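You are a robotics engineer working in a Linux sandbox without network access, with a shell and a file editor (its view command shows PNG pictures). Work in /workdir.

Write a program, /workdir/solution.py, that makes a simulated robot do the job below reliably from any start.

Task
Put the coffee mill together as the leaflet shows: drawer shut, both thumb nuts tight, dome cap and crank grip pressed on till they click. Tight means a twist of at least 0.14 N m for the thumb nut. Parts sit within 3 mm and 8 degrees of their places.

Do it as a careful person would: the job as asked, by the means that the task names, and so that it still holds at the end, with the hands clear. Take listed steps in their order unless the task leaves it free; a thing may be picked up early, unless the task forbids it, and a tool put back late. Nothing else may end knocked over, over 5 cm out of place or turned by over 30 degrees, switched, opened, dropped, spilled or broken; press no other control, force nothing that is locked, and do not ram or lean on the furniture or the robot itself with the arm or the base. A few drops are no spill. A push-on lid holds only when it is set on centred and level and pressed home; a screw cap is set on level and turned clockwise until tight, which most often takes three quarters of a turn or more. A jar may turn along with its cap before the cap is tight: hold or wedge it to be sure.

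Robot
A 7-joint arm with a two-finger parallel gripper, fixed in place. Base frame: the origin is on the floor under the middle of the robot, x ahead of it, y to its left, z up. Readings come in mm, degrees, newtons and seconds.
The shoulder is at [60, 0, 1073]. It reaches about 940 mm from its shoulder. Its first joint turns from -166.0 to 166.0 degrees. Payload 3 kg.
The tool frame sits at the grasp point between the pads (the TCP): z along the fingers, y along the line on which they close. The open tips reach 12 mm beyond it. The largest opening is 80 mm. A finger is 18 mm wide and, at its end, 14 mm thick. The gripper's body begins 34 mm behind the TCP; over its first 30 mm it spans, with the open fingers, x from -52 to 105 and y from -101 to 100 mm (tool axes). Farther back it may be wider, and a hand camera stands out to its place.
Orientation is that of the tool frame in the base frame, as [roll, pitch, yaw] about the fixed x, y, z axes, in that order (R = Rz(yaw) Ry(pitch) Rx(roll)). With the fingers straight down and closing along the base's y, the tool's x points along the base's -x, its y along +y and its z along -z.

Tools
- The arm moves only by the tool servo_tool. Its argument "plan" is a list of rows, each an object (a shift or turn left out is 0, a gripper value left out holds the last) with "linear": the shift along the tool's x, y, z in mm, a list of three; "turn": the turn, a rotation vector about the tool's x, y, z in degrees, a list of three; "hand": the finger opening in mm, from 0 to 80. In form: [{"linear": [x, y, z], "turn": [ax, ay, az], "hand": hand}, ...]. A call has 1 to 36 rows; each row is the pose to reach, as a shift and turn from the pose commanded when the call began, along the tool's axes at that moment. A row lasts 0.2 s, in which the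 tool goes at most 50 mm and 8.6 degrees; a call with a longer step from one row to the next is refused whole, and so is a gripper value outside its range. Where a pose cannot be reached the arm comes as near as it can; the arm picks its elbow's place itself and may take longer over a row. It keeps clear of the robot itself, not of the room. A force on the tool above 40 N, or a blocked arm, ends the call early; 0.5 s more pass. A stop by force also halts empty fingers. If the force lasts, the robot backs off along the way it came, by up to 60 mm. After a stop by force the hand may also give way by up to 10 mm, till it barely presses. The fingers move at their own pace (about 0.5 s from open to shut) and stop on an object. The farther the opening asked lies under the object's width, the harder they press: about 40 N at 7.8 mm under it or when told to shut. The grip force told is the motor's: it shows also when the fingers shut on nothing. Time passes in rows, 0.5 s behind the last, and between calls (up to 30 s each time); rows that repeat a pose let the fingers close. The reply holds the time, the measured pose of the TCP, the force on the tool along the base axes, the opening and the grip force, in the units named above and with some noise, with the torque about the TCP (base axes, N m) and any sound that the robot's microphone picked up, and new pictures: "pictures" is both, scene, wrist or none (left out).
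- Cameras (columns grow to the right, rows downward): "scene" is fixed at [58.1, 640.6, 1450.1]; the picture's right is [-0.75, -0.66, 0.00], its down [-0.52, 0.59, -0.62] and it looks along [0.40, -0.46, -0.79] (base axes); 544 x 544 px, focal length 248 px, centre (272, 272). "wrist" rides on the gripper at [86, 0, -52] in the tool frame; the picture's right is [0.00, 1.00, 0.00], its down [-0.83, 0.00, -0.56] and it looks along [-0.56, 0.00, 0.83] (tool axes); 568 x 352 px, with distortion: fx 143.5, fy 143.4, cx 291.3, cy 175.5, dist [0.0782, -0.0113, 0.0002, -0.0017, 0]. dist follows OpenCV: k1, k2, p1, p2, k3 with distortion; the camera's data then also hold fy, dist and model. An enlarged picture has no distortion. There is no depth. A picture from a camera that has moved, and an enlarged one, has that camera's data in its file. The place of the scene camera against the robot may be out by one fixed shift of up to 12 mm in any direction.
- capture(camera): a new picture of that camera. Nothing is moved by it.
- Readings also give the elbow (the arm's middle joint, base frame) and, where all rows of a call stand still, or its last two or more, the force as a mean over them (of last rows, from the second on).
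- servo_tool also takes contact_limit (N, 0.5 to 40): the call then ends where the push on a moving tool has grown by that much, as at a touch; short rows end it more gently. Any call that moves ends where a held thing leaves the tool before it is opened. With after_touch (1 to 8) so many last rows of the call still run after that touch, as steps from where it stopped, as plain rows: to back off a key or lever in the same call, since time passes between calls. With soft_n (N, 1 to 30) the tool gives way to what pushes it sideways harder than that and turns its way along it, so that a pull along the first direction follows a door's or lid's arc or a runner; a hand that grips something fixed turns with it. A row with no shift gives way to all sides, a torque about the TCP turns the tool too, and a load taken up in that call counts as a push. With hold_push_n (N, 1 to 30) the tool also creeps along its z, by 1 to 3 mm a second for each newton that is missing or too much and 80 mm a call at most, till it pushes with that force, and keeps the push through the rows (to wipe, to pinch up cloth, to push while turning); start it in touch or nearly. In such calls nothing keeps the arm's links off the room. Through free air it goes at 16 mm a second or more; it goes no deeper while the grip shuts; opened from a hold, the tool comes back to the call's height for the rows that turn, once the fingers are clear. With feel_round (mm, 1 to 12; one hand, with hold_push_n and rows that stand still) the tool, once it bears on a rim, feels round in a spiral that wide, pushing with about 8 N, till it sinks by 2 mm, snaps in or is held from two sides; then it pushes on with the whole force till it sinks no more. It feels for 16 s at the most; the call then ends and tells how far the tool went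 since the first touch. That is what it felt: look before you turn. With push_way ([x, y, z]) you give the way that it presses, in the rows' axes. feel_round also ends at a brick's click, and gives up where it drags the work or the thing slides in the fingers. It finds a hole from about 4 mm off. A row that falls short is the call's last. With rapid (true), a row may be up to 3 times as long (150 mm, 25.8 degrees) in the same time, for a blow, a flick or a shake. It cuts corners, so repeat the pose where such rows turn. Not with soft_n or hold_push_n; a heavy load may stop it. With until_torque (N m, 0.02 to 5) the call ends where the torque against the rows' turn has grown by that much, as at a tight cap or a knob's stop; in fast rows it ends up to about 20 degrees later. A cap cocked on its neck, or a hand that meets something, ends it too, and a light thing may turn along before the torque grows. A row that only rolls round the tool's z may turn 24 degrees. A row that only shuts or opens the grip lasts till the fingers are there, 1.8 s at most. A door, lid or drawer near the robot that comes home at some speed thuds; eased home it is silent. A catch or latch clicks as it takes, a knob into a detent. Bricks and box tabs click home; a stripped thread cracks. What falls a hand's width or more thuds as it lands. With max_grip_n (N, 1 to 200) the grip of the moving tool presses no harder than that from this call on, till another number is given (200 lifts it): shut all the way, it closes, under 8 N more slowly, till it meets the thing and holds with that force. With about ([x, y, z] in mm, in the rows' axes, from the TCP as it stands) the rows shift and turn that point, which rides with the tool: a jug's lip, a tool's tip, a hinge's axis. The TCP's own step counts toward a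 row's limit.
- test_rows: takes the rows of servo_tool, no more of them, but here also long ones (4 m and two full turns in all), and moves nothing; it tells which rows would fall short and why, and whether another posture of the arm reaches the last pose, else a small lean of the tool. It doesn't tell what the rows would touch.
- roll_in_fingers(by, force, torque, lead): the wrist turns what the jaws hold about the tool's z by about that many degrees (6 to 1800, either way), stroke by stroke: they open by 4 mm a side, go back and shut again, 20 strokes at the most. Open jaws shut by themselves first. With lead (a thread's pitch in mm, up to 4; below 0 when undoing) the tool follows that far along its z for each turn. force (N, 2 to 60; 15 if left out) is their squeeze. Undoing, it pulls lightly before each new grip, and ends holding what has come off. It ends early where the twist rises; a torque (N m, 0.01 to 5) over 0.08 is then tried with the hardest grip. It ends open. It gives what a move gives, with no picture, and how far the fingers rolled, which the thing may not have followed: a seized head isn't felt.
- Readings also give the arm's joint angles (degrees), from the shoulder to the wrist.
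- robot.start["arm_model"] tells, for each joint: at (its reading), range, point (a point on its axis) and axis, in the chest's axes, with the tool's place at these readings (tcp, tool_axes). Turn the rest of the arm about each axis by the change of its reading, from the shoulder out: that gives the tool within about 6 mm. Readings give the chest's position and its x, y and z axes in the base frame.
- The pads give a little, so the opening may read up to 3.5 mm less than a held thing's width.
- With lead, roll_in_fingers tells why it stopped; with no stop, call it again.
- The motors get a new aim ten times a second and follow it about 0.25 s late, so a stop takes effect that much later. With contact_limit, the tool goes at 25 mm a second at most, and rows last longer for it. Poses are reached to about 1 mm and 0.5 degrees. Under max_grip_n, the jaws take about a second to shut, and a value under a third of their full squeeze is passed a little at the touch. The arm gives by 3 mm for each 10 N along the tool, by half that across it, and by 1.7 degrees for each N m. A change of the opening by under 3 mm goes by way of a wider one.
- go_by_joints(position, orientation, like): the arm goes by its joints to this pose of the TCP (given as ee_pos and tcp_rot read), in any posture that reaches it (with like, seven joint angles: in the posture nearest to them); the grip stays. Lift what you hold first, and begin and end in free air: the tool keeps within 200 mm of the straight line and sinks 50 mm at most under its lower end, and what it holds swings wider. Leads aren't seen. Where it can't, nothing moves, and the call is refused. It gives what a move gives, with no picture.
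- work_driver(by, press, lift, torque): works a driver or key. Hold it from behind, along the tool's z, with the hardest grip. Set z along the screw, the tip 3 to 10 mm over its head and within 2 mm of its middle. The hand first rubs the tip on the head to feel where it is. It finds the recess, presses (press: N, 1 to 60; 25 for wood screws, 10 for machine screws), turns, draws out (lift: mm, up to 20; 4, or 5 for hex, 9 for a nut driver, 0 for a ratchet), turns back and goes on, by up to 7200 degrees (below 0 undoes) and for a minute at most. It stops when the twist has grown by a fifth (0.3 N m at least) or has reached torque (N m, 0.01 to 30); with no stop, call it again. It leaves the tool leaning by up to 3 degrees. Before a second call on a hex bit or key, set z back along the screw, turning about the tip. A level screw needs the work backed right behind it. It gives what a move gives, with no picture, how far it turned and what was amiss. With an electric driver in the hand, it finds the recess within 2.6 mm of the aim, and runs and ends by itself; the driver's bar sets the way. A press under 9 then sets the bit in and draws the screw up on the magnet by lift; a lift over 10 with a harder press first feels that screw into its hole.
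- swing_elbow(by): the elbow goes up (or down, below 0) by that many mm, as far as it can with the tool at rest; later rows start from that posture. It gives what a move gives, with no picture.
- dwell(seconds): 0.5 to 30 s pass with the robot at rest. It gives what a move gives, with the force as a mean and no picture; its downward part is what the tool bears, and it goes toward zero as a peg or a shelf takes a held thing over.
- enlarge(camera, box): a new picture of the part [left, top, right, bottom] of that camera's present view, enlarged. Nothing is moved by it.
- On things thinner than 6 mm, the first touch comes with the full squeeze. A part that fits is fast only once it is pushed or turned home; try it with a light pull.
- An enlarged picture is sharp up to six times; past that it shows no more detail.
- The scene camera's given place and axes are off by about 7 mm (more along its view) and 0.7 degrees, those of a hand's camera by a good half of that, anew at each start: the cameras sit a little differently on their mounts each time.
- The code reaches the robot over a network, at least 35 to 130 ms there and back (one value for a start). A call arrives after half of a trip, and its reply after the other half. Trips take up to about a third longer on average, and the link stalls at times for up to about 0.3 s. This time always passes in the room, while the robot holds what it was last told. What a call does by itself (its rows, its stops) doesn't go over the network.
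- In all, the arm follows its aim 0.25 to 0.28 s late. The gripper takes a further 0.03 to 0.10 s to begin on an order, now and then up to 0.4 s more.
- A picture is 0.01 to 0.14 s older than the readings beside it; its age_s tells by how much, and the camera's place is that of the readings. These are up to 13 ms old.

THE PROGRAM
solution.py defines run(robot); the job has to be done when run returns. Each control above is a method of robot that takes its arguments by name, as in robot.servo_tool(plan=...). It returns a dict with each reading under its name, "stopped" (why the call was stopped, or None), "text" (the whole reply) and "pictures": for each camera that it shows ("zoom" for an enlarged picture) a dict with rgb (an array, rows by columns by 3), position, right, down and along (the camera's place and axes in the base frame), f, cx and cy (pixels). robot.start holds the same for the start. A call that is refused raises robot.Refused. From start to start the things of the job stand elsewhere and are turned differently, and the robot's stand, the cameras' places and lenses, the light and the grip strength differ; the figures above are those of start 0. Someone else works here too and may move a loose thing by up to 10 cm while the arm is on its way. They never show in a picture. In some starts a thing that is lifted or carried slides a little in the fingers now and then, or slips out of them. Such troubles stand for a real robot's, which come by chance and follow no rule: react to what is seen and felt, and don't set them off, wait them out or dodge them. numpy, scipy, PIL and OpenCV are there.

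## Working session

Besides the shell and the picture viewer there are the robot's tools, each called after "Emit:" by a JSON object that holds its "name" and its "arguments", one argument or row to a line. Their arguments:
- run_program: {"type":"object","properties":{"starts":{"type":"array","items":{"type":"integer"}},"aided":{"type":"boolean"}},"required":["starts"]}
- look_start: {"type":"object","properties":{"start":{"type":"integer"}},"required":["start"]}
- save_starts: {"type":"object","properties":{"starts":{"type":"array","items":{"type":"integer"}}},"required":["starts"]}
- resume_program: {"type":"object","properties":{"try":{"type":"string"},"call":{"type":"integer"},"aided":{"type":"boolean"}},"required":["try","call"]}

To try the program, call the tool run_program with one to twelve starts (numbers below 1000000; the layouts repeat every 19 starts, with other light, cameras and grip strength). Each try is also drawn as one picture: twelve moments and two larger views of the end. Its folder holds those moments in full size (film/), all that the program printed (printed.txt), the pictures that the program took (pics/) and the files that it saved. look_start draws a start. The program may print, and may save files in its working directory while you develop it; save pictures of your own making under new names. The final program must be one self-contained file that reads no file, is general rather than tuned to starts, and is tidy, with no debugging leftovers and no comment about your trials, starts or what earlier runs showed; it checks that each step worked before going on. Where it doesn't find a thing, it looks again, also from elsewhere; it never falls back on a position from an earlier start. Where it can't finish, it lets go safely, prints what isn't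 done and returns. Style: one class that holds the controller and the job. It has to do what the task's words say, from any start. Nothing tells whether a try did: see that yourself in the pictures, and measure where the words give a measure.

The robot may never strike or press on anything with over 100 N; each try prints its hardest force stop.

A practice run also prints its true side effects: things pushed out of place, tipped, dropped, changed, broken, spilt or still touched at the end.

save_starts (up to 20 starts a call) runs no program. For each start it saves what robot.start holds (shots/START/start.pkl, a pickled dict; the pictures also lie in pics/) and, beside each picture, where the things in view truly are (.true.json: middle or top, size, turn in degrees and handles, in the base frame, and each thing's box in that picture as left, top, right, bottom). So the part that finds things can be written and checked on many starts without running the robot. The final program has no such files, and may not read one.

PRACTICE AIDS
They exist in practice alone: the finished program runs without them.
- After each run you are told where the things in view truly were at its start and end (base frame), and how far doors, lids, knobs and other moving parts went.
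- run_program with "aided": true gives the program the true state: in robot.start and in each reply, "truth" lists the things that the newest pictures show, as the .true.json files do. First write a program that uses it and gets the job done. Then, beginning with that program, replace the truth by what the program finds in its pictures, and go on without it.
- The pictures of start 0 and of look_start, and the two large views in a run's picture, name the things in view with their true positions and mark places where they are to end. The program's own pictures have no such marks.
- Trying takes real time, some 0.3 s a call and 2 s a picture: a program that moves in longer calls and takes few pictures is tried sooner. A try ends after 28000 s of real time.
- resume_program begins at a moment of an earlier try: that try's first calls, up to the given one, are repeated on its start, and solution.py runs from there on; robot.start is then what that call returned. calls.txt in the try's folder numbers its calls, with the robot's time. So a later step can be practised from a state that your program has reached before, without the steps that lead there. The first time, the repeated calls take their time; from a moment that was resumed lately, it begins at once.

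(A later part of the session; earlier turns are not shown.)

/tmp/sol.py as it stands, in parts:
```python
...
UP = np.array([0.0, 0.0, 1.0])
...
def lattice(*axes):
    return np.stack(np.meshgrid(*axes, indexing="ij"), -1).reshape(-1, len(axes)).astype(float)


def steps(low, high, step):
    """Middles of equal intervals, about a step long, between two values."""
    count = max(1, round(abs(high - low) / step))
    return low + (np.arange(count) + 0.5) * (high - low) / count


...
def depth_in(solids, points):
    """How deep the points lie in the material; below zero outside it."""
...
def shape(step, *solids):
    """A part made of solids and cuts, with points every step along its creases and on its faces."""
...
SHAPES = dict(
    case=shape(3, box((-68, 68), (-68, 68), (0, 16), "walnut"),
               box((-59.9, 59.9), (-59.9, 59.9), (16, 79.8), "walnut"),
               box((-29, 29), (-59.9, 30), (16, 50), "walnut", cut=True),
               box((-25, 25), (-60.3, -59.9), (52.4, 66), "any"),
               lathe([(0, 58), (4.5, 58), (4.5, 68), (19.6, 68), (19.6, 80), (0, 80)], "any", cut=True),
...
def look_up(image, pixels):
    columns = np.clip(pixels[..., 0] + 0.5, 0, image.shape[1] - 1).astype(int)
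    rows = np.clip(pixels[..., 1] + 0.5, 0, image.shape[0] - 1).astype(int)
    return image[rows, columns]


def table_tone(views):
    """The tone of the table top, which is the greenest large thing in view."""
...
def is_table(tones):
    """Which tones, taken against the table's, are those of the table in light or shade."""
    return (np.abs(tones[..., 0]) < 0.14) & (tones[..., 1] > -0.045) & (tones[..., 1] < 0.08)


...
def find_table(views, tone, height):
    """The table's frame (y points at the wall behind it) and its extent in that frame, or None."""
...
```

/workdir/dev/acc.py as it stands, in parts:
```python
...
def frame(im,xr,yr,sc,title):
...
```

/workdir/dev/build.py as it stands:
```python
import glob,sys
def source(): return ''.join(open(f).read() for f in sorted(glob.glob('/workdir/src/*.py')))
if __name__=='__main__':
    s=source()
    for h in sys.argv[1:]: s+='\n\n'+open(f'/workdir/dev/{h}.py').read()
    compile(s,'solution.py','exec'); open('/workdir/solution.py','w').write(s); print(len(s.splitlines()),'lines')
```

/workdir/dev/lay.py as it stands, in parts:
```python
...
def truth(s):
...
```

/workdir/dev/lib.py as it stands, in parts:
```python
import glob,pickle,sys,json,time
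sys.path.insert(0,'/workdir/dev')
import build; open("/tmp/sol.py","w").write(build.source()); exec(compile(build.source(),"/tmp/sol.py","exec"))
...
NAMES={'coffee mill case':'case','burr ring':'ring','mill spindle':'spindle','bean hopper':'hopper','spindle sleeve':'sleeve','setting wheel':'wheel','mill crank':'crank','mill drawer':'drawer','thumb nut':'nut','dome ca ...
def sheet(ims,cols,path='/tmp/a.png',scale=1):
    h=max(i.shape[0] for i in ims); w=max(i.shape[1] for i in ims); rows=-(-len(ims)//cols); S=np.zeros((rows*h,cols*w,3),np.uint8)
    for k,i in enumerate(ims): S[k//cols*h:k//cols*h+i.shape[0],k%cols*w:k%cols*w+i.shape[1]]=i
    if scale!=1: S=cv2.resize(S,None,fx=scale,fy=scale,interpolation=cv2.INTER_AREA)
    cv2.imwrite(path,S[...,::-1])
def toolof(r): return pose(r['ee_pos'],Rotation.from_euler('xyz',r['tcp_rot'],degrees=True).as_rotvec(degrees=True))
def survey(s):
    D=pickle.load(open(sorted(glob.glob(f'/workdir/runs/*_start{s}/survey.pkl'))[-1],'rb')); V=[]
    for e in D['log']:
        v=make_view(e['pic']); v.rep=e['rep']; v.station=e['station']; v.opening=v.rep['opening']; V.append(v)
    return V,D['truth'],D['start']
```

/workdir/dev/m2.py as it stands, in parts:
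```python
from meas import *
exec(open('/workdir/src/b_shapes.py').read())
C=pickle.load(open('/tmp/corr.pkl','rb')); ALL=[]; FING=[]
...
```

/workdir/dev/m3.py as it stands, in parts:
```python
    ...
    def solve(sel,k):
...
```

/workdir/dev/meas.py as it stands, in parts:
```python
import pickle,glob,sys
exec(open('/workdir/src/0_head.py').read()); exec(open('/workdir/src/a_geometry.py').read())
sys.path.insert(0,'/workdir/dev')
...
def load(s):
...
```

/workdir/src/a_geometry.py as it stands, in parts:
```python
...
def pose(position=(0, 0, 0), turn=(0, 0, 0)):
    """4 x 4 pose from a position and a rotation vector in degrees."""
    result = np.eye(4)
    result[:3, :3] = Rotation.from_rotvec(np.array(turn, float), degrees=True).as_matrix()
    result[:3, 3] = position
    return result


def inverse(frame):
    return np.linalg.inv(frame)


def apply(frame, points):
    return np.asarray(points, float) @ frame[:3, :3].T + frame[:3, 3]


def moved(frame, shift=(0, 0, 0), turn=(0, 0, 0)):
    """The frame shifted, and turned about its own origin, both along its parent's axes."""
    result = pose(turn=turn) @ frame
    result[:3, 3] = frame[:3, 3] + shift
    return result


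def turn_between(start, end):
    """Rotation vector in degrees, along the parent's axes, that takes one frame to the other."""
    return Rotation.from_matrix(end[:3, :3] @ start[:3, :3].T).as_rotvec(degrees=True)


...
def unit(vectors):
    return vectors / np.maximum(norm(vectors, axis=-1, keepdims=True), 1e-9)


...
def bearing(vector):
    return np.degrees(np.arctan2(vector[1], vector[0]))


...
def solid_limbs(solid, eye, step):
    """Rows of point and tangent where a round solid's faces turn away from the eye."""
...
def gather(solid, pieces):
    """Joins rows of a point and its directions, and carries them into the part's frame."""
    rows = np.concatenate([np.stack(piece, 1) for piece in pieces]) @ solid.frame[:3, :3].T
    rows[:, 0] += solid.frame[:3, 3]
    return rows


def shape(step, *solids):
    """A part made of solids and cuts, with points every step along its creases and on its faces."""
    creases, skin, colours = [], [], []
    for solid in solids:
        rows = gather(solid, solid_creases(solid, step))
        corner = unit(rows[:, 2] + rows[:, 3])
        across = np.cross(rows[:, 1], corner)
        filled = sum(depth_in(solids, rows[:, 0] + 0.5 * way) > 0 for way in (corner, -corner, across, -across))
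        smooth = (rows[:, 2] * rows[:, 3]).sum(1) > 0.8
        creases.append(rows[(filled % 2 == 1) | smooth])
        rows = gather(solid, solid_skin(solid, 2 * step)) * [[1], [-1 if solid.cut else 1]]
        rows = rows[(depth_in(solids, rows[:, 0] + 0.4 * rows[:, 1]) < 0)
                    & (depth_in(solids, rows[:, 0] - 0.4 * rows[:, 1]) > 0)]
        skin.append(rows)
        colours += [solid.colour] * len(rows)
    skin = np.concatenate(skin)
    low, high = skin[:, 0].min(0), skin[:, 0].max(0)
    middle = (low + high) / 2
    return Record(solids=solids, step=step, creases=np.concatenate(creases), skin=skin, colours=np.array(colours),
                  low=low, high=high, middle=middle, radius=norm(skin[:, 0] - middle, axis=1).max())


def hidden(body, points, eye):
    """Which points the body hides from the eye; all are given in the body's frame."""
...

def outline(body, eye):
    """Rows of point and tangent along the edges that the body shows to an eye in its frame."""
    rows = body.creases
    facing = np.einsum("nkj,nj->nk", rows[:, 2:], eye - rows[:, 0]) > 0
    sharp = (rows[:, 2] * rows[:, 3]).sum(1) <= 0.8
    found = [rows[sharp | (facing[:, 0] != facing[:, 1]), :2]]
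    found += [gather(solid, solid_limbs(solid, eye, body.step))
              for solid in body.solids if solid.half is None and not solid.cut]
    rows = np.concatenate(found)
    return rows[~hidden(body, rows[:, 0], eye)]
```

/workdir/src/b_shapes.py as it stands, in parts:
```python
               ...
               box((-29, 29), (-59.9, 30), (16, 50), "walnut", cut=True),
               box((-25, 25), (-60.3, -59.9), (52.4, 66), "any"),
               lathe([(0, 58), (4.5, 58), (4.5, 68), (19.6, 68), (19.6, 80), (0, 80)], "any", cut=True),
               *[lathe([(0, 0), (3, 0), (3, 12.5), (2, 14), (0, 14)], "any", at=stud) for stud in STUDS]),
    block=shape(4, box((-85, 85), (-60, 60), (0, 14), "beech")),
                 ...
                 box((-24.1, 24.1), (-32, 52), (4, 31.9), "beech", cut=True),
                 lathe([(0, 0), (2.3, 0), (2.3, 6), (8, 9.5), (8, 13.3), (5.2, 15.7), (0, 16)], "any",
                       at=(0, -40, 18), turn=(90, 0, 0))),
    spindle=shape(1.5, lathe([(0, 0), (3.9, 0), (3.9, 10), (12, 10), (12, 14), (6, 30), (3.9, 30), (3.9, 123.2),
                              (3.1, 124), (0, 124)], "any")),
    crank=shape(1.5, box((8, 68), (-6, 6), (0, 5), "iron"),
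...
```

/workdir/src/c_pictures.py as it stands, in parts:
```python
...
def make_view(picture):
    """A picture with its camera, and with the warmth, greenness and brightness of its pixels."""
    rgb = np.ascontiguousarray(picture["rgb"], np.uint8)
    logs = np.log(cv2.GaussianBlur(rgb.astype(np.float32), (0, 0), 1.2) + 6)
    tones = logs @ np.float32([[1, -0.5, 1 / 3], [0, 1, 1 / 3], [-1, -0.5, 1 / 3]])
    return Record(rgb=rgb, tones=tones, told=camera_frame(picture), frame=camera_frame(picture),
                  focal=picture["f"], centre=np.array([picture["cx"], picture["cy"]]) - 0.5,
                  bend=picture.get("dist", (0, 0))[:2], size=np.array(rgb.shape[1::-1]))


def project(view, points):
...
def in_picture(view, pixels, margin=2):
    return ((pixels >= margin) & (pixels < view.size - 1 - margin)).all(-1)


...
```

View /tmp/a.png

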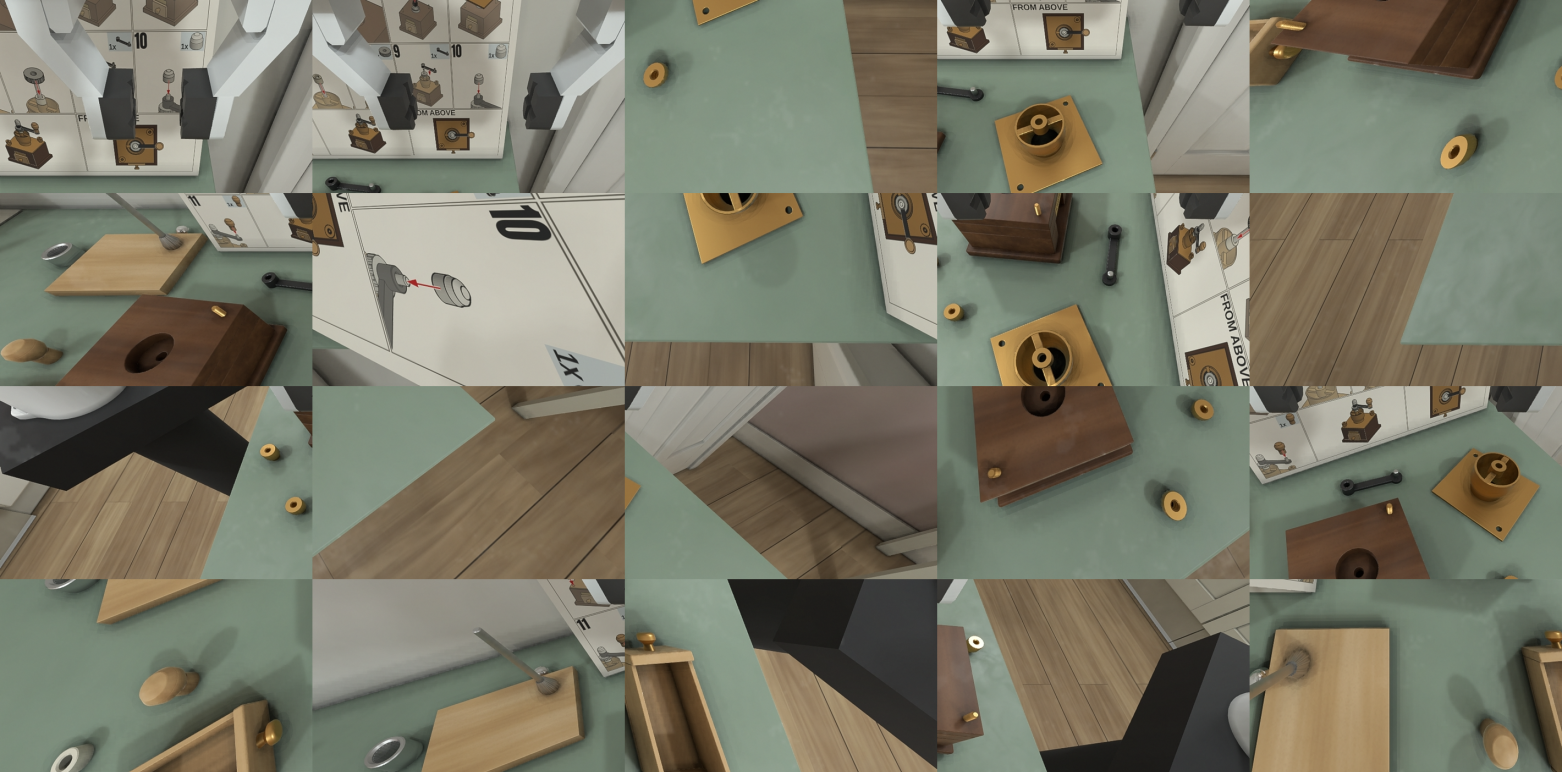

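```bash
cd /workdir && python3 - <<'E'
s=open('src/a_geometry.py').read()
s=s.replace('''    return Record(solids=solids, step=step, creases=np.concatenate(creases), skin=skin, colours=np.array(colours),
                  low=low, high=high, middle=middle, radius=norm(skin[:, 0] - middle, axis=1).max())
''','''    return Record(solids=solids, step=step, creases=np.concatenate(creases), skin=skin, colours=np.array(colours),
                  low=low, high=high, middle=middle, radius=norm(skin[:, 0] - middle, axis=1).max(),
                  round=len(solids) == 1 and solids[0].half is None, outlines={})
''')
i=s.index('def outline(')
s=s[:i]+'''def trace_outline(body, eye):
    rows = body.creases
    facing = np.einsum("nkj,nj->nk", rows[:, 2:], eye - rows[:, 0]) > 0
    sharp = (rows[:, 2] * rows[:, 3]).sum(1) <= 0.8
    found = [rows[sharp | (facing[:, 0] != facing[:, 1]), :2]]
    found += [gather(solid, solid_limbs(solid, eye, body.step))
              for solid in body.solids if solid.half is None and not solid.cut]
    rows = np.concatenate(found)
    return rows[~hidden(body, rows[:, 0], eye)]


def outline(body, eye):
    """Rows of point and tangent along the edges that the body shows to an eye in its frame."""
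    spin = pose(turn=(0, 0, bearing(eye) if body.round else 0))[:3, :3]
    way = eye @ spin - body.middle
    key = (*np.rint(20 * unit(way)), round(6 * np.log(norm(way))))
    if key not in body.outlines:
        body.outlines[key] = trace_outline(body, eye @ spin)
    return body.outlines[key] @ spin.T


'''
open('src/a_geometry.py','w').write(s)
E
cat > src/d_fitting.py <<'E'
# ---------------------------------------------------------------- fitting shapes to edges

FREE = (3, 3, 3, 6, 6, 6)
STANDING = (5, 5, 0.05, 0.02, 0.02, 6)
FIXED = (1e-4,) * 6


def make_part(kind, frame, slack=STANDING):
    """A shape at a pose; the slack tells how far each shift and turn of that pose may be out."""
    return Record(kind=kind, body=SHAPES[kind], frame=frame, slack=slack, score=0.0)


def middle_of(part):
    return apply(part.frame, part.body.middle)


def pixels_per_mm(view, point):
    return view.focal / max((point - view.frame[:3, 3]) @ view.frame[:3, 2], 1)


def shows(view, point, radius):
    ahead = (point - view.frame[:3, 3]) @ view.frame[:3, 2]
    return ahead > 20 and in_picture(view, project(view, point), -radius * view.focal / ahead)


def in_sight(view, points, others):
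    """Which points lie in the picture and behind neither the fingers nor other parts."""
    seen = in_picture(view, project(view, points), 4)
    for other in [*others, *view.cover]:
        if seen.any():
            back = inverse(other.frame)
            seen[seen] = ~hidden(other.body, apply(back, points[seen]), apply(back, view.frame[:3, 3]))
    return seen


def edges_in_sight(view, part, others):
    """Points on the part's visible edges, and the way that each edge runs in the picture."""
    rows = outline(part.body, apply(inverse(part.frame), view.frame[:3, 3])) @ part.frame[:3, :3].T
    points = rows[:, 0] + part.frame[:3, 3]
    seen = in_sight(view, points, [other for other in others if other is not part])
    return points[seen], unit(project(view, points[seen] + 0.1 * rows[seen, 1]) - project(view, points[seen]))


def match_edges(view, part, others, reach):
    """Picture edges across each of the part's edge points, and how part and camera move these."""
    points, along = edges_in_sight(view, part, others)
    if len(points) < 6:
        return None
    across = along[:, ::-1] * [1, -1]
    local = apply(inverse(view.frame), points)
    scale = view.focal / np.median(local[:, 2])
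    run = np.arange(-int(reach * scale) - 4, int(reach * scale) + 5)
    pixels = project(view, points)[:, None] + run[:, None] * across[:, None]
    lanes = np.float32([cv2.remap(view.rgb, np.float32(pixels + lane * along[:, None]), None, cv2.INTER_LINEAR,
                                  borderMode=cv2.BORDER_REPLICATE) for lane in range(-2, 3)])
    slope = norm(ndimage.gaussian_filter1d(lanes.mean(0), 0.9, axis=1, order=1), axis=-1)
    skew = norm(ndimage.gaussian_filter1d(lanes[3:].mean(0) - lanes[:2].mean(0), 0.9, axis=1), axis=-1) / 3
    before, at, after = slope[:, :-2], slope[:, 1:-1], slope[:, 2:]
    peak = (at > before) & (at >= after) & (at > 2 * skew[:, 1:-1]) & (at > 1.5)
    fraction = (before - after) / np.minimum(2 * (before - 2 * at + after), -1e-6)
    pull = np.c_[across, -(across * local[:, :2]).sum(1) / local[:, 2]] * view.focal / local[:, 2:]
    pull_outside = pull @ view.frame[:3, :3].T
    return Record(offsets=run[1:-1] + np.where(peak, fraction, 0), weights=peak * at ** 2 / (at ** 2 + 36), scale=scale,
                  by_part=np.c_[pull_outside, np.radians(np.cross(points - middle_of(part), pull_outside))],
                  by_camera=-np.c_[pull, np.radians(np.cross(local, pull))])


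def best_matches(match, shifts, blur):
    """For each edge point, once shifted: the offset and weight of the likeliest edge, and their spread."""
    spread = max(blur * match.scale, 0.7)
    weights = match.weights * np.exp(-0.5 * ((match.offsets - shifts[:, None]) / spread) ** 2)
    best = np.arange(len(weights)), weights.argmax(1)
    return match.offsets[best], weights[best], spread


def nudge(part, change):
    """Shifts a part and turns it about its middle."""
    middle = pose(part.body.middle)
    part.frame = moved(part.frame @ middle, change[:3], change[3:]) @ inverse(middle)


def fit(sightings, blurs, others=(), camera_slack=FIXED):
    """Moves parts, and the camera on its mount, till the outlines lie on edges in the parts' views.

    Each sighting is a part and its views. The blurs, in mm, tell how far off an edge may be in each round."""
    stiffness = 1 / np.concatenate([part.slack for part, _ in sightings] + [camera_slack]) ** 2
    gone = np.zeros(len(stiffness))
    for blur in blurs:
        matches = [(np.r_[6 * index:6 * index + 6, -6:0], match_edges(view, part, others, 2.5 * blur))
                   for index, (part, views) in enumerate(sightings)
                   for view in views if shows(view, middle_of(part), part.body.radius)]
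        change = np.zeros(len(gone))
        for _ in range(5):
            matrix, vector = np.diag(stiffness), -stiffness * gone
            for columns, match in matches:
                if match:
                    slopes = np.c_[match.by_part, match.by_camera]
                    offsets, weights, spread = best_matches(match, slopes @ change[columns], blur)
                    weighted = slopes.T * weights / (3 * spread) ** 2
                    matrix[np.ix_(columns, columns)] += weighted @ slopes
                    vector[columns] += weighted @ offsets
            change = np.linalg.solve(matrix, vector)
        gone += change
        for (part, _), share in zip(sightings, change.reshape(-1, 6)):
            nudge(part, share)
        for view in {id(view): view for _, views in sightings for view in views}.values():
            view.frame = view.frame @ pose(change[-6:-3], change[-3:])


def edge_score(part, views, others):
    """The share of the part's visible outline that lies on edges in the views."""
    matches = [match_edges(view, part, others, 1) for view in views if shows(view, middle_of(part), part.body.radius)]
    weights = [best_matches(match, np.zeros(1), 0.35)[1] for match in matches if match]
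    return sum(map(np.sum, weights)) / (sum(map(len, weights)) + 10)


E
sed -i 's/bend=picture.get("dist", (0, 0))\[:2\], size=np.array(rgb.shape\[1::-1\]))/bend=picture.get("dist", (0, 0))[:2], size=np.array(rgb.shape[1::-1]), cover=[])/' src/c_pictures.py
cat >> dev/lib.py <<'E'
def truepart(t):
    k=NAMES[t['name']]; T=pose(t['centre'][:2]+[t['foot_top_z'][0]],[0,0,t['yaw']])
    if k=='crank': T=T@pose((-37.5,0,0))
    p=make_part(k,T); p.truth=t; return p
def trueparts(T):
    out=[]
    for t in T:
        if t['name'] in NAMES and not any(p.truth['name']==t['name'] and norm(np.subtract(p.truth['centre'],t['centre']))<6 for p in out): out.append(truepart(t))
    return out
def draw(v,parts,sc=1,others=()):
    im=cv2.resize(v.rgb,None,fx=sc,fy=sc,interpolation=cv2.INTER_CUBIC)
    for p in parts:
        if not shows(v,middle_of(p),p.body.radius): continue
        for u in (project(v,edges_in_sight(v,p,others)[0])+.5)*sc-.5: cv2.circle(im,(int(u[0]*16),int(u[1]*16)),8,(255,0,255),-1,cv2.LINE_8,4)
    return im
E
cat > /tmp/t.py <<'E'
import sys; sys.path.insert(0,'/workdir/dev')
from lib import *
out={}
for s in range(10):
    t0=time.time(); V,T,st=survey(s); P=trueparts(T); W=V[2:]
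    big=[p for p in P if p.kind in('case','hopper','block','drawer')]
    for p in big: p.slack=FIXED
    fit([(p,V) for p in big],[6,4,2.5,1.5],(),(8,8,8,.6,.6,.6))
    use=[p for p in P if p.truth['tilt']<3]
    for p in use: p.slack=(2,2,2,.02,.02,2)
    fit([(p,V) for p in use],[1,.6,.4,.3],big,(8,8,8,.6,.6,.6))
    c=inverse(V[5].told)@V[5].frame
    print(s,c[:3,3],turn_between(np.eye(4),c),' '.join(f'{p.kind[:3]} {edge_score(p,W,big):.2f}/{p.frame[2,3]-740:.1f}' for p in sorted(use,key=lambda p:p.kind)),round(time.time()-t0))
    out[s]=(c,[(p.kind,p.frame) for p in use])
pickle.dump(out,open('/workdir/dev/cal.pkl','wb'))
E
python3 /tmp/t.py
```

```text
0 [-2.44 -3.64 -1.87] [0.37 0.08 0.04] blo 0.66/0.2 cap 0.46/-0.5 cas 0.44/0.5 cra 0.52/0.9 dra 0.58/0.8 gri 0.48/0.2 hop 0.69/0.7 nut 0.64/0.8 nut 0.65/1.0 sle 0.65/0.4 spi 0.53/5.8 whe 0.59/0.2 4
1 [ 4.03 -6.18  2.6 ] [-0.13 -0.44  0.68] blo 0.67/0.6 cap 0.40/-0.1 cas 0.46/0.7 cra 0.55/0.9 dra 0.57/0.6 gri 0.58/0.5 hop 0.65/0.8 nut 0.62/0.8 nut 0.64/0.8 rin 0.54/0.8 sle 0.61/0.7 spi 0.51/6.1 whe 0.60/14.7 4
2 [ 2.03  1.56 -1.95] [-0.12 -0.08  0.44] blo 0.77/0.7 cap 0.35/0.1 cas 0.44/0.7 cra 0.51/1.0 dra 0.53/0.8 gri 0.56/0.6 hop 0.63/0.8 nut 0.56/1.0 nut 0.50/0.8 rin 0.56/0.9 sle 0.60/1.0 spi 0.52/6.4 whe 0.56/0.9 4
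3 [-1.84  1.35  2.67] [-0.11 -0.05  0.12] blo 0.69/0.9 cap 0.47/14.8 cas 0.43/0.8 cra 0.50/1.3 dra 0.60/0.8 gri 0.56/0.6 hop 0.68/0.8 nut 0.64/0.8 nut 0.64/1.1 rin 0.62/1.0 sle 0.58/1.7 spi 0.53/6.5 whe 0.62/1.1 5
4 [ 1.3  -1.04  2.01] [ 0.03  0.14 -0.38] blo 0.76/0.5 cap 0.48/14.4 cas 0.47/0.6 cra 0.47/1.1 dra 0.55/0.9 gri 0.56/0.5 hop 0.71/0.5 nut 0.64/0.9 nut 0.68/0.8 rin 0.62/0.7 sle 0.56/1.1 spi 0.56/6.0 whe 0.63/14.8 4
5 [ 6.46 -2.38 -0.97] [0.85 0.12 0.09] blo 0.67/0.6 cap 0.39/-0.2 cas 0.38/0.7 cra 0.41/0.7 dra 0.56/0.6 gri 0.49/0.3 hop 0.62/0.6 nut 0.55/1.0 nut 0.56/0.7 rin 0.55/0.7 sle 0.59/1.3 spi 0.48/6.2 whe 0.60/0.4 5
6 [-0.76  1.21 -5.12] [ 0.06 -0.35  0.03] blo 0.66/0.7 cap 0.43/14.5 cas 0.41/0.6 cra 0.53/1.2 dra 0.47/0.7 gri 0.48/0.9 hop 0.59/0.4 nut 0.57/0.6 nut 0.60/0.9 rin 0.56/0.9 sle 0.58/1.0 spi 0.42/6.4 whe 0.55/0.6 3
7 [-3.37 -0.47  3.29] [ 0.35 -0.34 -0.03] blo 0.75/1.2 cap 0.42/1.2 cas 0.52/1.4 cra 0.53/2.1 dra 0.59/1.7 gri 0.55/1.3 hop 0.74/1.7 nut 0.67/2.2 nut 0.63/1.9 rin 0.59/1.1 sle 0.66/1.4 spi 0.53/6.8 whe 0.57/1.9 5
8 [-0.03  2.06  5.59] [-0.1   0.49 -0.13] blo 0.71/-0.1 cap 0.43/0.1 cas 0.51/0.3 cra 0.58/0.4 dra 0.56/0.4 gri 0.57/0.1 hop 0.72/0.6 nut 0.55/0.8 nut 0.65/0.7 rin 0.55/-0.1 sle 0.65/0.2 spi 0.52/5.5 whe 0.65/-0.3 4
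9 [-1.49  2.26  5.86] [ 0.25  0.24 -0.3 ] blo 0.71/0.1 cap 0.52/0.3 cas 0.51/0.1 cra 0.49/0.7 dra 0.54/0.4 gri 0.57/0.1 hop 0.68/0.2 nut 0.65/0.4 nut 0.62/0.5 rin 0.61/0.4 sle 0.63/0.6 spi 0.54/5.6 whe 0.65/0.4 3
```

```bash
cd /workdir && cat >> dev/lib.py <<'E'
def calibrated(s):
    V,T,st=survey(s); c,L=pickle.load(open('/workdir/dev/cal.pkl','rb'))[s]
    for v in V: v.frame=v.told@c
    return V,[make_part(k,f) for k,f in L],st
E
cat > /tmp/t.py <<'E'
import sys; sys.path.insert(0,'/workdir/dev')
from lib import *
S={};M={}
ims=[]
for s in range(10):
    V,P,st=calibrated(s); W=V[2:]; tone=table_tone(W)
    for p in P:
        L=[]
        for v in W:
            if not shows(v,middle_of(p),p.body.radius): continue
            sk=p.body.skin[(p.body.colours!='any')|(p.kind=='spindle')][::3]; eye=apply(inverse(p.frame),v.frame[:3,3])
            sk=sk[(unit(eye-sk[:,0])*sk[:,1]).sum(1)>.3]; X=apply(p.frame,sk[:,0]); X=X[in_sight(v,X,P)]
            L.append(look_up(v.tones,project(v,X))-tone)
        L=np.concatenate(L); S.setdefault(p.kind,[]).append(L); M.setdefault(p.kind,[]).append(np.median(L,0))
    tt=np.array([np.median(v.tones[is_table(v.tones-tone)],0)-tone for v in W if is_table(v.tones-tone).mean()>.2]); print(s,tone,tt.std(0))
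    if s in(1,4):
        for v in V[:2]:
            T=toolof(v.rep); im=cv2.resize(np.clip(v.rgb*1.5,0,255).astype(np.uint8),None,fx=1.3,fy=1.3)
            w=v.opening/2
            for x,y,z in [(9,w,9.4),(9,w,-6),(9,w+8.3,9.4),(9,w+8.3,-6),(-9,w,9.4),(-9,w,-6),(9,w+14,12),(9,w+21,-8),(9,w+27,-17),(9,w+27,-34),(9,w,-34)]:
                for sg in(1,-1): cv2.circle(im,tuple((project(v,apply(T,(x,y*sg,z)))*1.3).astype(int)),2,(255,0,255),-1)
            ims.append(im[::-1,::-1])
for k in S: q=np.quantile(np.concatenate(S[k]),[.05,.25,.5,.75,.95],axis=0); print(k,*q.T,'sd of median',np.std(M[k],0))
sheet(ims,2)
E
python3 /tmp/t.py
```

```text
0 [0.   0.11 4.78] [0.01 0.   0.09]
1 [-0.07  0.1   4.89] [0.   0.01 0.08]
2 [0.02 0.12 5.09] [0.01 0.01 0.08]
3 [0.03 0.1  4.73] [0.01 0.01 0.07]
4 [0.07 0.12 4.84] [0.01 0.01 0.1 ]
5 [-0.05  0.12  4.79] [0.01 0.01 0.08]
6 [-0.05  0.1   4.8 ] [0.01 0.01 0.1 ]
7 [0.03 0.11 4.88] [0.   0.01 0.08]
8 [0.01 0.12 4.87] [0.01 0.01 0.09]
9 [0.06 0.11 5.04] [0.01 0.01 0.09]
case [0.02 0.54 0.61 0.68 0.77] [-0.14 -0.13 -0.12 -0.09 -0.  ] [-1.26 -0.94 -0.72 -0.58 -0.43] sd of median [0.02 0.   0.05]
spindle [0.05 0.15 0.25 0.35 0.41] [-0.1  -0.08 -0.07 -0.06 -0.04] [-0.52 -0.36 -0.27 -0.2  -0.01] sd of median [0.02 0.   0.03]
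hopper [0.63 0.79 0.83 0.96 1.41] [-0.    0.02  0.03  0.05  0.16] [-1.28 -0.71 -0.34 -0.21 -0.04] sd of median [0.01 0.   0.06]
sleeve [0.03 0.07 0.09 0.1  0.13] [-0.09 -0.08 -0.07 -0.05 -0.03] [-0.65 -0.25  0.07  0.35  0.47] sd of median [0.01 0.   0.05]
wheel [-0.02  0.01  0.04  0.05  0.18] [-0.12 -0.1  -0.1  -0.09 -0.02] [-0.85 -0.25  0.06  0.18  0.47] sd of median [0.02 0.   0.12]
crank [-0.04 -0.01  0.    0.02  0.04] [-0.12 -0.11 -0.1  -0.06 -0.01] [-1.68 -1.16 -0.86 -0.68 -0.2 ] sd of median [0.01 0.   0.07]
drawer [0.33 0.48 0.54 0.65 0.79] [-0.08 -0.05 -0.04 -0.03 -0.01] [-1.27 -0.8  -0.53 -0.27  0.2 ] sd of median [0.01 0.   0.06]
nut [0.21 0.56 0.73 0.79 1.  ] [-0.02  0.01  0.03  0.07  0.13] [-1.09 -0.66 -0.3  -0.07  0.33] sd of median [0.04 0.01 0.11]
cap [-0.01  0.04  0.07  0.19  0.45] [-0.11 -0.1  -0.07 -0.04  0.01] [-0.66 -0.28 -0.05  0.16  0.34] sd of median [0.08 0.02 0.07]
grip [0.28 0.43 0.48 0.51 0.56] [-0.06 -0.05 -0.04 -0.03 -0.02] [-0.74 -0.41 -0.13  0.08  0.21] sd of median [0.01 0.   0.04]
block [0.4  0.43 0.47 0.49 0.51] [-0.06 -0.05 -0.05 -0.04 -0.04] [-0.38  0.04  0.11  0.16  0.21] sd of median [0.01 0.   0.03]
ring [-0.03 -0.01  0.01  0.03  0.05] [-0.11 -0.1  -0.06 -0.01  0.01] [-0.85 -0.58 -0.32  0.06  0.43] sd of median [0.   0.01 0.05]
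```

View /tmp/a.png

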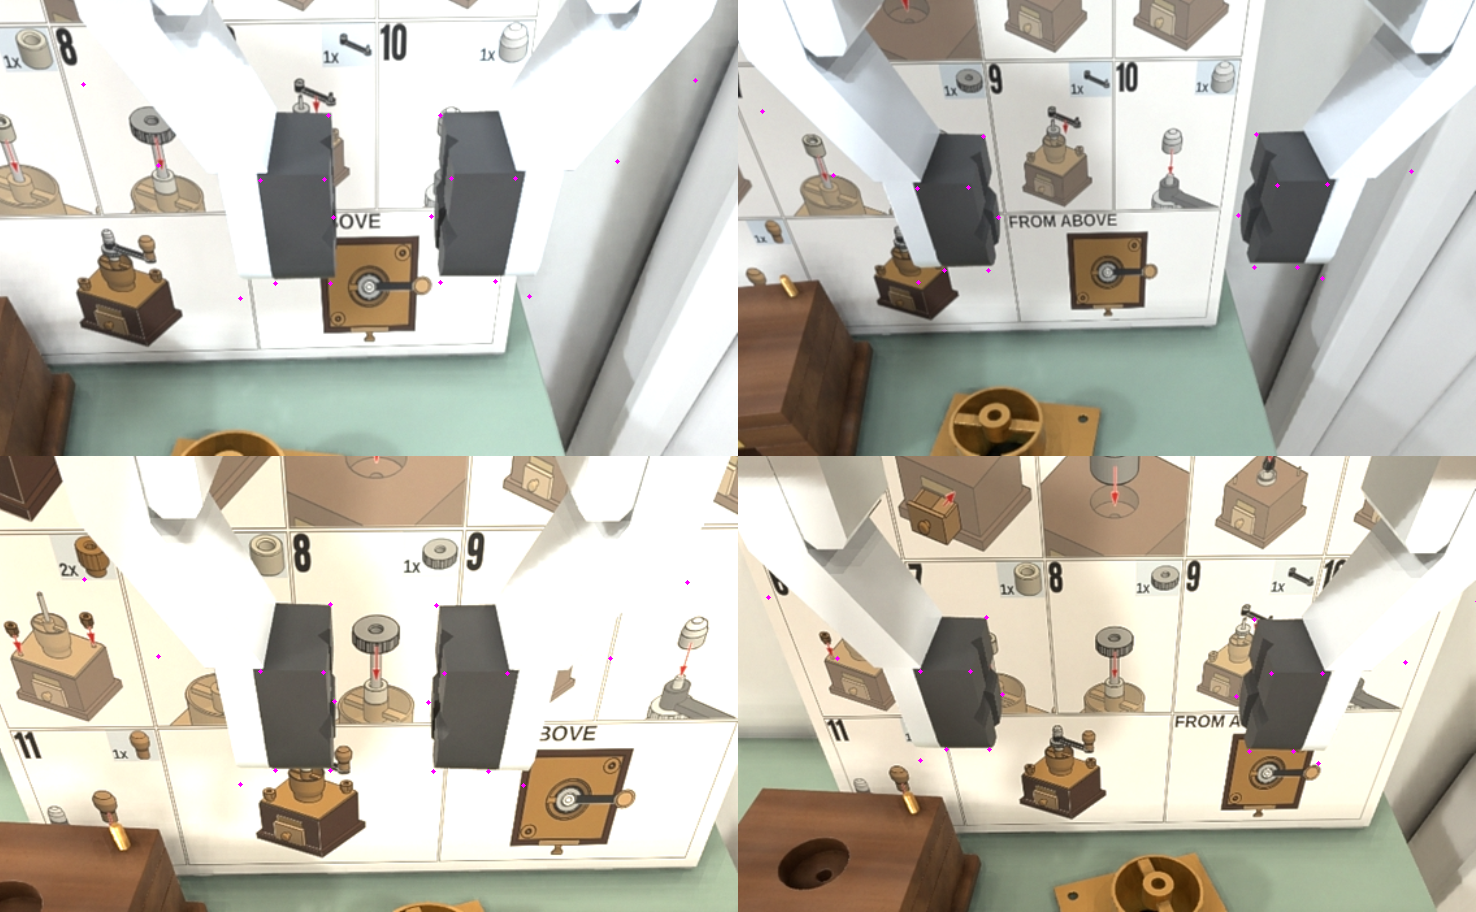

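```bash
cd /workdir && python3 - <<'E'
s=open('src/b_shapes.py').read()
s=s.replace('(52.4, 66), "any")','(52.4, 66), "brass")').replace('(0, 14)], "any", at=stud)','(0, 14)], "brass", at=stud)')
s=s.replace('(5.2, 15.7), (0, 16)], "any"','(5.2, 15.7), (0, 16)], "brass"').replace('(0, 124)], "any"','(0, 124)], "nickel"')
open('src/b_shapes.py','w').write(s)
s=open('src/d_fitting.py').read()
s+='''def slide(part, views, others, changes):
    """Gives the part the best of many small changes of pose; tells how well its outline then fits."""
    changes = np.pad(changes, ((0, 0), (0, 6 - changes.shape[1])))
    reach = norm(changes[:, :3], axis=1).max() + np.radians(np.abs(changes[:, 3:]).max()) * part.body.radius
    totals, count = np.zeros(len(changes)), 10
    for view in views:
        match = shows(view, middle_of(part), part.body.radius) and match_edges(view, part, others, reach)
        if match:
            near = ndimage.maximum_filter1d(match.weights, 2 * int(0.6 * match.scale) + 1)
            near = ndimage.maximum_filter1d(ndimage.gaussian_filter1d(near, 0.4 * match.scale), 3)
            near -= near.mean(1, keepdims=True)
            columns = np.clip(changes @ match.by_part.T + near.shape[1] / 2, 0, near.shape[1] - 1).astype(int)
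            totals += near[np.arange(len(near)), columns].sum(1)
            count += len(near)
    nudge(part, changes[(totals - 1e-3 * norm(changes, axis=1)).argmax()])
    return totals.max() / count


'''
open('src/d_fitting.py','w').write(s)
E
cat > src/e_finding.py <<'E'
# ---------------------------------------------------------------- finding parts

# Ranges of warmth, greenness and brightness, taken against the table top in the same light.
COLOURS = dict(
    walnut=((0.40, -0.18, -1.9), (0.90, -0.07, -0.25)),
    brass=((0.45, -0.018, -1.7), (1.90, 0.30, 0.80)),
    beech=((0.33, -0.085, -1.5), (0.85, -0.015, 0.50)),
    iron=((-0.10, -0.16, -3.0), (0.15, -0.03, -0.50)),
    steel=((-0.08, -0.15, -0.7), (0.35, -0.04, 0.90)),
    nylon=((0.04, -0.11, -0.7), (0.20, -0.035, 0.80)),
    nickel=((0.08, -0.12, -0.9), (0.45, -0.035, 0.20)),
)
CELL = 5


def has_colour(tones, colour):
    low, high = COLOURS[colour]
    return ((tones > low) & (tones < high)).all(-1)


def colour_votes(part, views, others, tone, only=None):
    """For each sighting of a point on the part's faces, whether it has the part's colour."""
    body, votes = part.body, [np.zeros(0, bool)]
    chosen = np.flatnonzero(body.colours == only if only else body.colours != "any")
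    chosen = chosen[::1 + len(chosen) // 500]
    for view in views:
        if shows(view, middle_of(part), body.radius):
            rays = unit(apply(inverse(part.frame), view.frame[:3, 3]) - body.skin[chosen, 0])
            facing = chosen[(rays * body.skin[chosen, 1]).sum(1) > 0.25]
            points = apply(part.frame, body.skin[facing, 0])
            seen = in_sight(view, points, [part, *others])
            tones, colours = look_up(view.tones, project(view, points[seen])) - tone, body.colours[facing[seen]]
            votes += [has_colour(tones[colours == colour], colour) for colour in set(colours)]
    return np.concatenate(votes)


def rate(part, views, others, tone):
    """How well the views bear the part out, by its edges and its colour."""
    votes = colour_votes(part, views, others, tone)
    part.edge, part.colour = edge_score(part, views, others), votes.sum() / (len(votes) + 3)
    part.score = part.edge * min(1, part.colour / 0.6)
    return part.score


def colour_space(views, tone, frame, low, high):
    """For each colour and each cell of a block of space, the share of the views that show it there."""
    axes = [np.arange(start, end, CELL) for start, end in zip(low, high)]
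    points = apply(frame, lattice(*axes))
    counts = np.zeros((len(points), 8), np.uint8)
    for view in views:
        flags = [has_colour(view.tones[::2, ::2] - tone, colour) for colour in COLOURS]
        pixels = project(view, points)
        inside = in_picture(view, pixels)
        counts[inside] += look_up(np.dstack(flags + [np.ones_like(flags[0])]), pixels[inside] / 2)
    shares = (counts[:, :-1] / (counts[:, -1:] + np.float32(0.5))).T.reshape(-1, *map(len, axes))
    return Record(shares=dict(zip(COLOURS, shares)), frame=frame @ pose(low))


def colour_guesses(kind, space, tips, levels):
    """Poses at which the part would cover cells of its colour, the likeliest first.

    The part is tipped in each given way, turned all round and set on each level."""
    body, guesses = SHAPES[kind], []
    shares = space.shares[body.solids[0].colour]
    shares = shares - 0.6 * ndimage.uniform_filter(shares, (int(3 * body.radius / CELL),) * 2 + (1,))
    rim = int(body.radius / CELL) + 1
    padded = np.pad(shares, ((rim, rim), (rim, rim), (0, 0))).transpose(2, 0, 1).copy()
    for tip, level in product(tips, levels):
        skin = body.skin[body.colours == body.solids[0].colour]
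        skin = apply(tip, skin[skin[:, 1] @ tip[2, :3] > -0.3, 0] - body.middle)
        skin = skin[np.linspace(0, len(skin) - 1, 97).astype(int)]
        height = level - apply(tip, body.skin[:, 0] - body.middle)[:, 2].min()
        even = body.round and abs(tip[2, 2]) > 0.99
        turns = [pose(turn=(0, 0, yaw)) for yaw in steps(0, 360, 360 if even else np.degrees(CELL / body.radius))]
        scores = np.zeros((len(turns),) + shares.shape[:2], np.float32)
        for score, turn in zip(scores, turns):
            for x, y, z in np.rint((apply(turn, skin) + height * UP) / CELL + (rim, rim, 0)).astype(int):
                score += padded[min(z, len(padded) - 1), x:x + score.shape[0], y:y + score.shape[1]] / len(skin)
        peaks = (scores == ndimage.maximum_filter(scores, 3, mode="wrap")) & (scores > 0.04)
        for turn, x, y in np.argwhere(peaks)[np.argsort(-scores[peaks])[:100]]:
            frame = space.frame @ pose((x * CELL, y * CELL, height)) @ turns[turn] @ tip @ pose(-body.middle)
            guesses.append((scores[turn, x, y], frame))
    return [frame for _, frame in sorted(guesses, key=lambda guess: -guess[0])]


def overlaps(part, others):
    """Whether a good share of the part would lie inside one of the others."""
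    points = apply(part.frame, part.body.skin[::3, 0] - 1.5 * part.body.skin[::3, 1])
    return any((depth_in(other.body.solids, apply(inverse(other.frame), points)) > 0).mean() > 0.25 for other in others
               if norm(middle_of(other) - middle_of(part)) < other.body.radius + part.body.radius)


def best_fits(kind, guesses, slack, views, others, tone):
    """Tries guessed poses against the edges in the views; gives the fitted parts, the best first."""
    parts = [part for part in (make_part(kind, frame, slack) for frame in guesses) if not overlaps(part, others)]
    span = np.arange(-6, 6.1, 1.2)
    changes = lattice(span, span, (0,) if slack == STANDING else (-3, -1.5, 0, 1.5, 3), [0], [0],
                      (0,) if SHAPES[kind].round else (-3, -1.5, 0, 1.5, 3))
    parts = sorted(parts, key=lambda part: -slide(part, views, others, changes))[:6]
    for part in parts:
        fit([(part, views)], (1.5, 1, 0.6, 0.4), others)
        rate(part, views, others, tone)
    return sorted((part for part in parts if not overlaps(part, others)), key=lambda part: -part.score)


E
cat > /tmp/t.py <<'E'
import sys; sys.path.insert(0,'/workdir/dev')
from lib import *
for s in map(int,sys.argv[1:]):
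    V,P,st=calibrated(s); W=V[2:]; t0=time.time(); tone=table_tone(W); tb=find_table(W,tone,740.6); t1=time.time()
    sp=colour_space(W,tone,tb.frame,(max(tb.low[0],-550),tb.low[1],0),(*tb.high,130)); t2=time.time()
    found=[]; out=[]
    for k in 'case hopper block drawer crank spindle grip ring wheel nut nut sleeve cap'.split():
        t=time.time(); g=colour_guesses(k,sp,[np.eye(4)],[5] if k=='spindle' else [0,14] if SHAPES[k].round else [0])
        F=best_fits(k,g[:40 if SHAPES[k].round else 10],STANDING,W,found,tone)
        err=lambda f:min([norm(middle_of(f)-middle_of(p))+(0 if f.body.round else abs((turn_between(f.frame,p.frame)[2]+90)%180-90) if k in('hopper','block') else abs(turn_between(f.frame,p.frame)[2])) for p in P if p.kind==k] or [999])
        bad=[f for f in F if err(f)>3]
        out.append(f'{k[:3]} {"" if err(F[0])<3 else "WRONG"}{F[0].edge:.2f},{F[0].colour:.2f}|{bad[0].score if bad else 0:.2f}'.replace('0.','.')); found.append(F[0])
    print(s,round(bearing(tb.frame[:3,1]),1),tb.low.round(),tb.high.round(),*out,'t',np.diff([t0,t1,t2,time.time()]).round(),flush=True)
E
export OMP_NUM_THREADS=1 OPENBLAS_NUM_THREADS=1; python3 /tmp/t.py 0 1 2 3 4 & python3 /tmp/t.py 5 6 7 8 9; wait
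```

```text
0 45.0 [-872.  403.] [505. 895.] cas .44,.81|.37 hop .66,.99|.60 blo .63,.96|.08 dra WRONG.41,.81|.41 cra .51,.72|.30 spi .53,.79|.23 gri .47,.88|.18 rin WRONG.12,.73|.12 whe .58,.86|.13 nut .64,.87|.17 nut .61,.70|.17 sle .65,.96|.21 cap WRONG.20,.83|.20 t [ 1.  3. 20.]Traceback (most recent call last):
  File "/tmp/t.py", line 12, in <module>
    out.append(f'{k[:3]} {"" if err(F[0])<3 else "WRONG"}{F[0].edge:.2f},{F[0].colour:.2f}|{bad[0].score if bad else 0:.2f}'.replace('0.','.')); found.append(F[0])
                                    ~^^^
IndexError: list index out of range
Traceback (most recent call last):
  File "/tmp/t.py", line 12, in <module>
    out.append(f'{k[:3]} {"" if err(F[0])<3 else "WRONG"}{F[0].edge:.2f},{F[0].colour:.2f}|{bad[0].score if bad else 0:.2f}'.replace('0.','.')); found.append(F[0])
                                    ~^^^
IndexError: list index out of range
```

```bash
cd /workdir && cp /tmp/t.py dev/det.py && cat > dev/rank.py <<'E'
import sys; sys.path.insert(0,'/workdir/dev')
from lib import *
for s in map(int,sys.argv[1:]):
    V,P,st=calibrated(s); W=V[2:]; tone=table_tone(W); tb=find_table(W,tone,740.6)
    sp=colour_space(W,tone,tb.frame,(max(tb.low[0],-550),tb.low[1],0),(*tb.high,130)); out=[]
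    for p in sorted(P,key=lambda p:p.kind):
        k=p.kind; g=colour_guesses(k,sp,[np.eye(4)],[5] if k=='spindle' else [0,14] if SHAPES[k].round else [0])
        d=np.array([middle_of(make_part(k,f))-middle_of(p) for f in g]); m=180 if k in('hopper','block') else 90 if k=='case' else 360
        a=np.array([0 if p.body.round else (turn_between(f,p.frame)[2]+m/2)%m-m/2 for f in g])
        ok=np.flatnonzero((norm(d,axis=1)<12)&(abs(a)<10))
        out.append(f'{k[:3]} {ok[0]}/{norm(d[ok[0]]):.0f}/{abs(a[ok[0]]):.0f}' if len(ok) else f'{k[:3]} NONE')
    print(s,*out,flush=True)
    if s==0:
        sheet([np.dstack([np.rot90(sp.shares[c][...,z]) for z in(1,3,6)]).__mul__(255).astype(np.uint8).repeat(2,0).repeat(2,1) for c in COLOURS],3)
E
export OMP_NUM_THREADS=1 OPENBLAS_NUM_THREADS=1; python3 dev/rank.py 0 1 2 3 4 & python3 dev/rank.py 5 6 7 8 9; wait
```

```text
5 blo 0/3/2 cap 184/3/0 cas 0/2/3 cra 0/2/5 dra 42/2/1 gri 18/2/0 hop 0/2/3 nut 5/2/0 nut 52/1/0 rin 38/1/0 sle 0/2/0 spi 0/3/0 whe 0/1/0
0 blo 0/2/1 cap 154/3/0 cas 0/3/1 cra 0/2/1 dra 18/4/2 gri 2/4/0 hop 2/2/3 nut 2/2/0 nut 19/1/0 sle 0/3/0 spi 1/4/0 whe 1/2/0
6 blo 0/4/2 cap 74/2/0 cas 0/5/5 cra 0/1/3 dra 32/4/0 gri 1/3/0 hop 0/2/2 nut 15/3/0 nut 5/2/0 rin 6/1/0 sle 5/2/0 spi 9/4/0 whe 0/2/0
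1 blo 0/2/2 cap 175/2/0 cas 0/2/1 cra 8/2/7 dra 34/3/1 gri 0/1/0 hop 1/2/0 nut 3/3/0 nut 0/3/0 rin 51/1/0 sle 26/3/0 spi 10/3/0 whe 0/3/0
2 blo 0/2/3 cap NONE cas 0/5/3 cra 0/1/0 dra 32/1/0 gri 5/2/0 hop 4/4/6 nut 3/0/0 nut 48/2/0 rin 22/3/0 sle 129/3/0 spi 0/3/0 whe 0/1/0
7 blo 0/3/0 cap 142/4/0 cas 0/5/2 cra 11/3/0 dra 0/2/3 gri 2/2/0 hop 0/1/3 nut 3/3/0 nut 60/1/0 rin 41/3/0 sle 0/2/0 spi 0/3/0 whe 7/2/0
8 blo 0/2/1 cap 163/4/0 cas 0/6/2 cra 0/3/1 dra 0/3/3 gri 0/3/0 hop 0/5/4 nut 12/3/0 nut 45/1/0 rin 62/5/0 sle 18/2/0 spi 2/3/0 whe 2/3/0
3 blo 0/4/2 cap 88/3/0 cas 0/2/1 cra 0/3/4 dra 14/2/4 gri 1/3/0 hop 2/2/5 nut 1/1/0 nut 3/2/0 rin 50/1/0 sle 7/3/0 spi 0/1/0 whe 0/3/0
4 blo 0/2/1 cap 103/1/0 cas 0/3/5 cra 0/2/6 dra 39/4/1 gri 3/5/0 hop 2/2/5 nut 2/2/0 nut 6/1/0 rin 31/3/0 sle 48/2/0 spi 0/2/0 whe 0/1/0
9 blo 0/3/3 cap 155/5/0 cas 0/2/1 cra 22/6/2 dra 22/3/1 gri 0/3/0 hop 1/5/5 nut 0/2/0 nut 11/2/0 rin 30/3/0 sle 156/2/0 spi 2/5/0 whe 0/1/0
```

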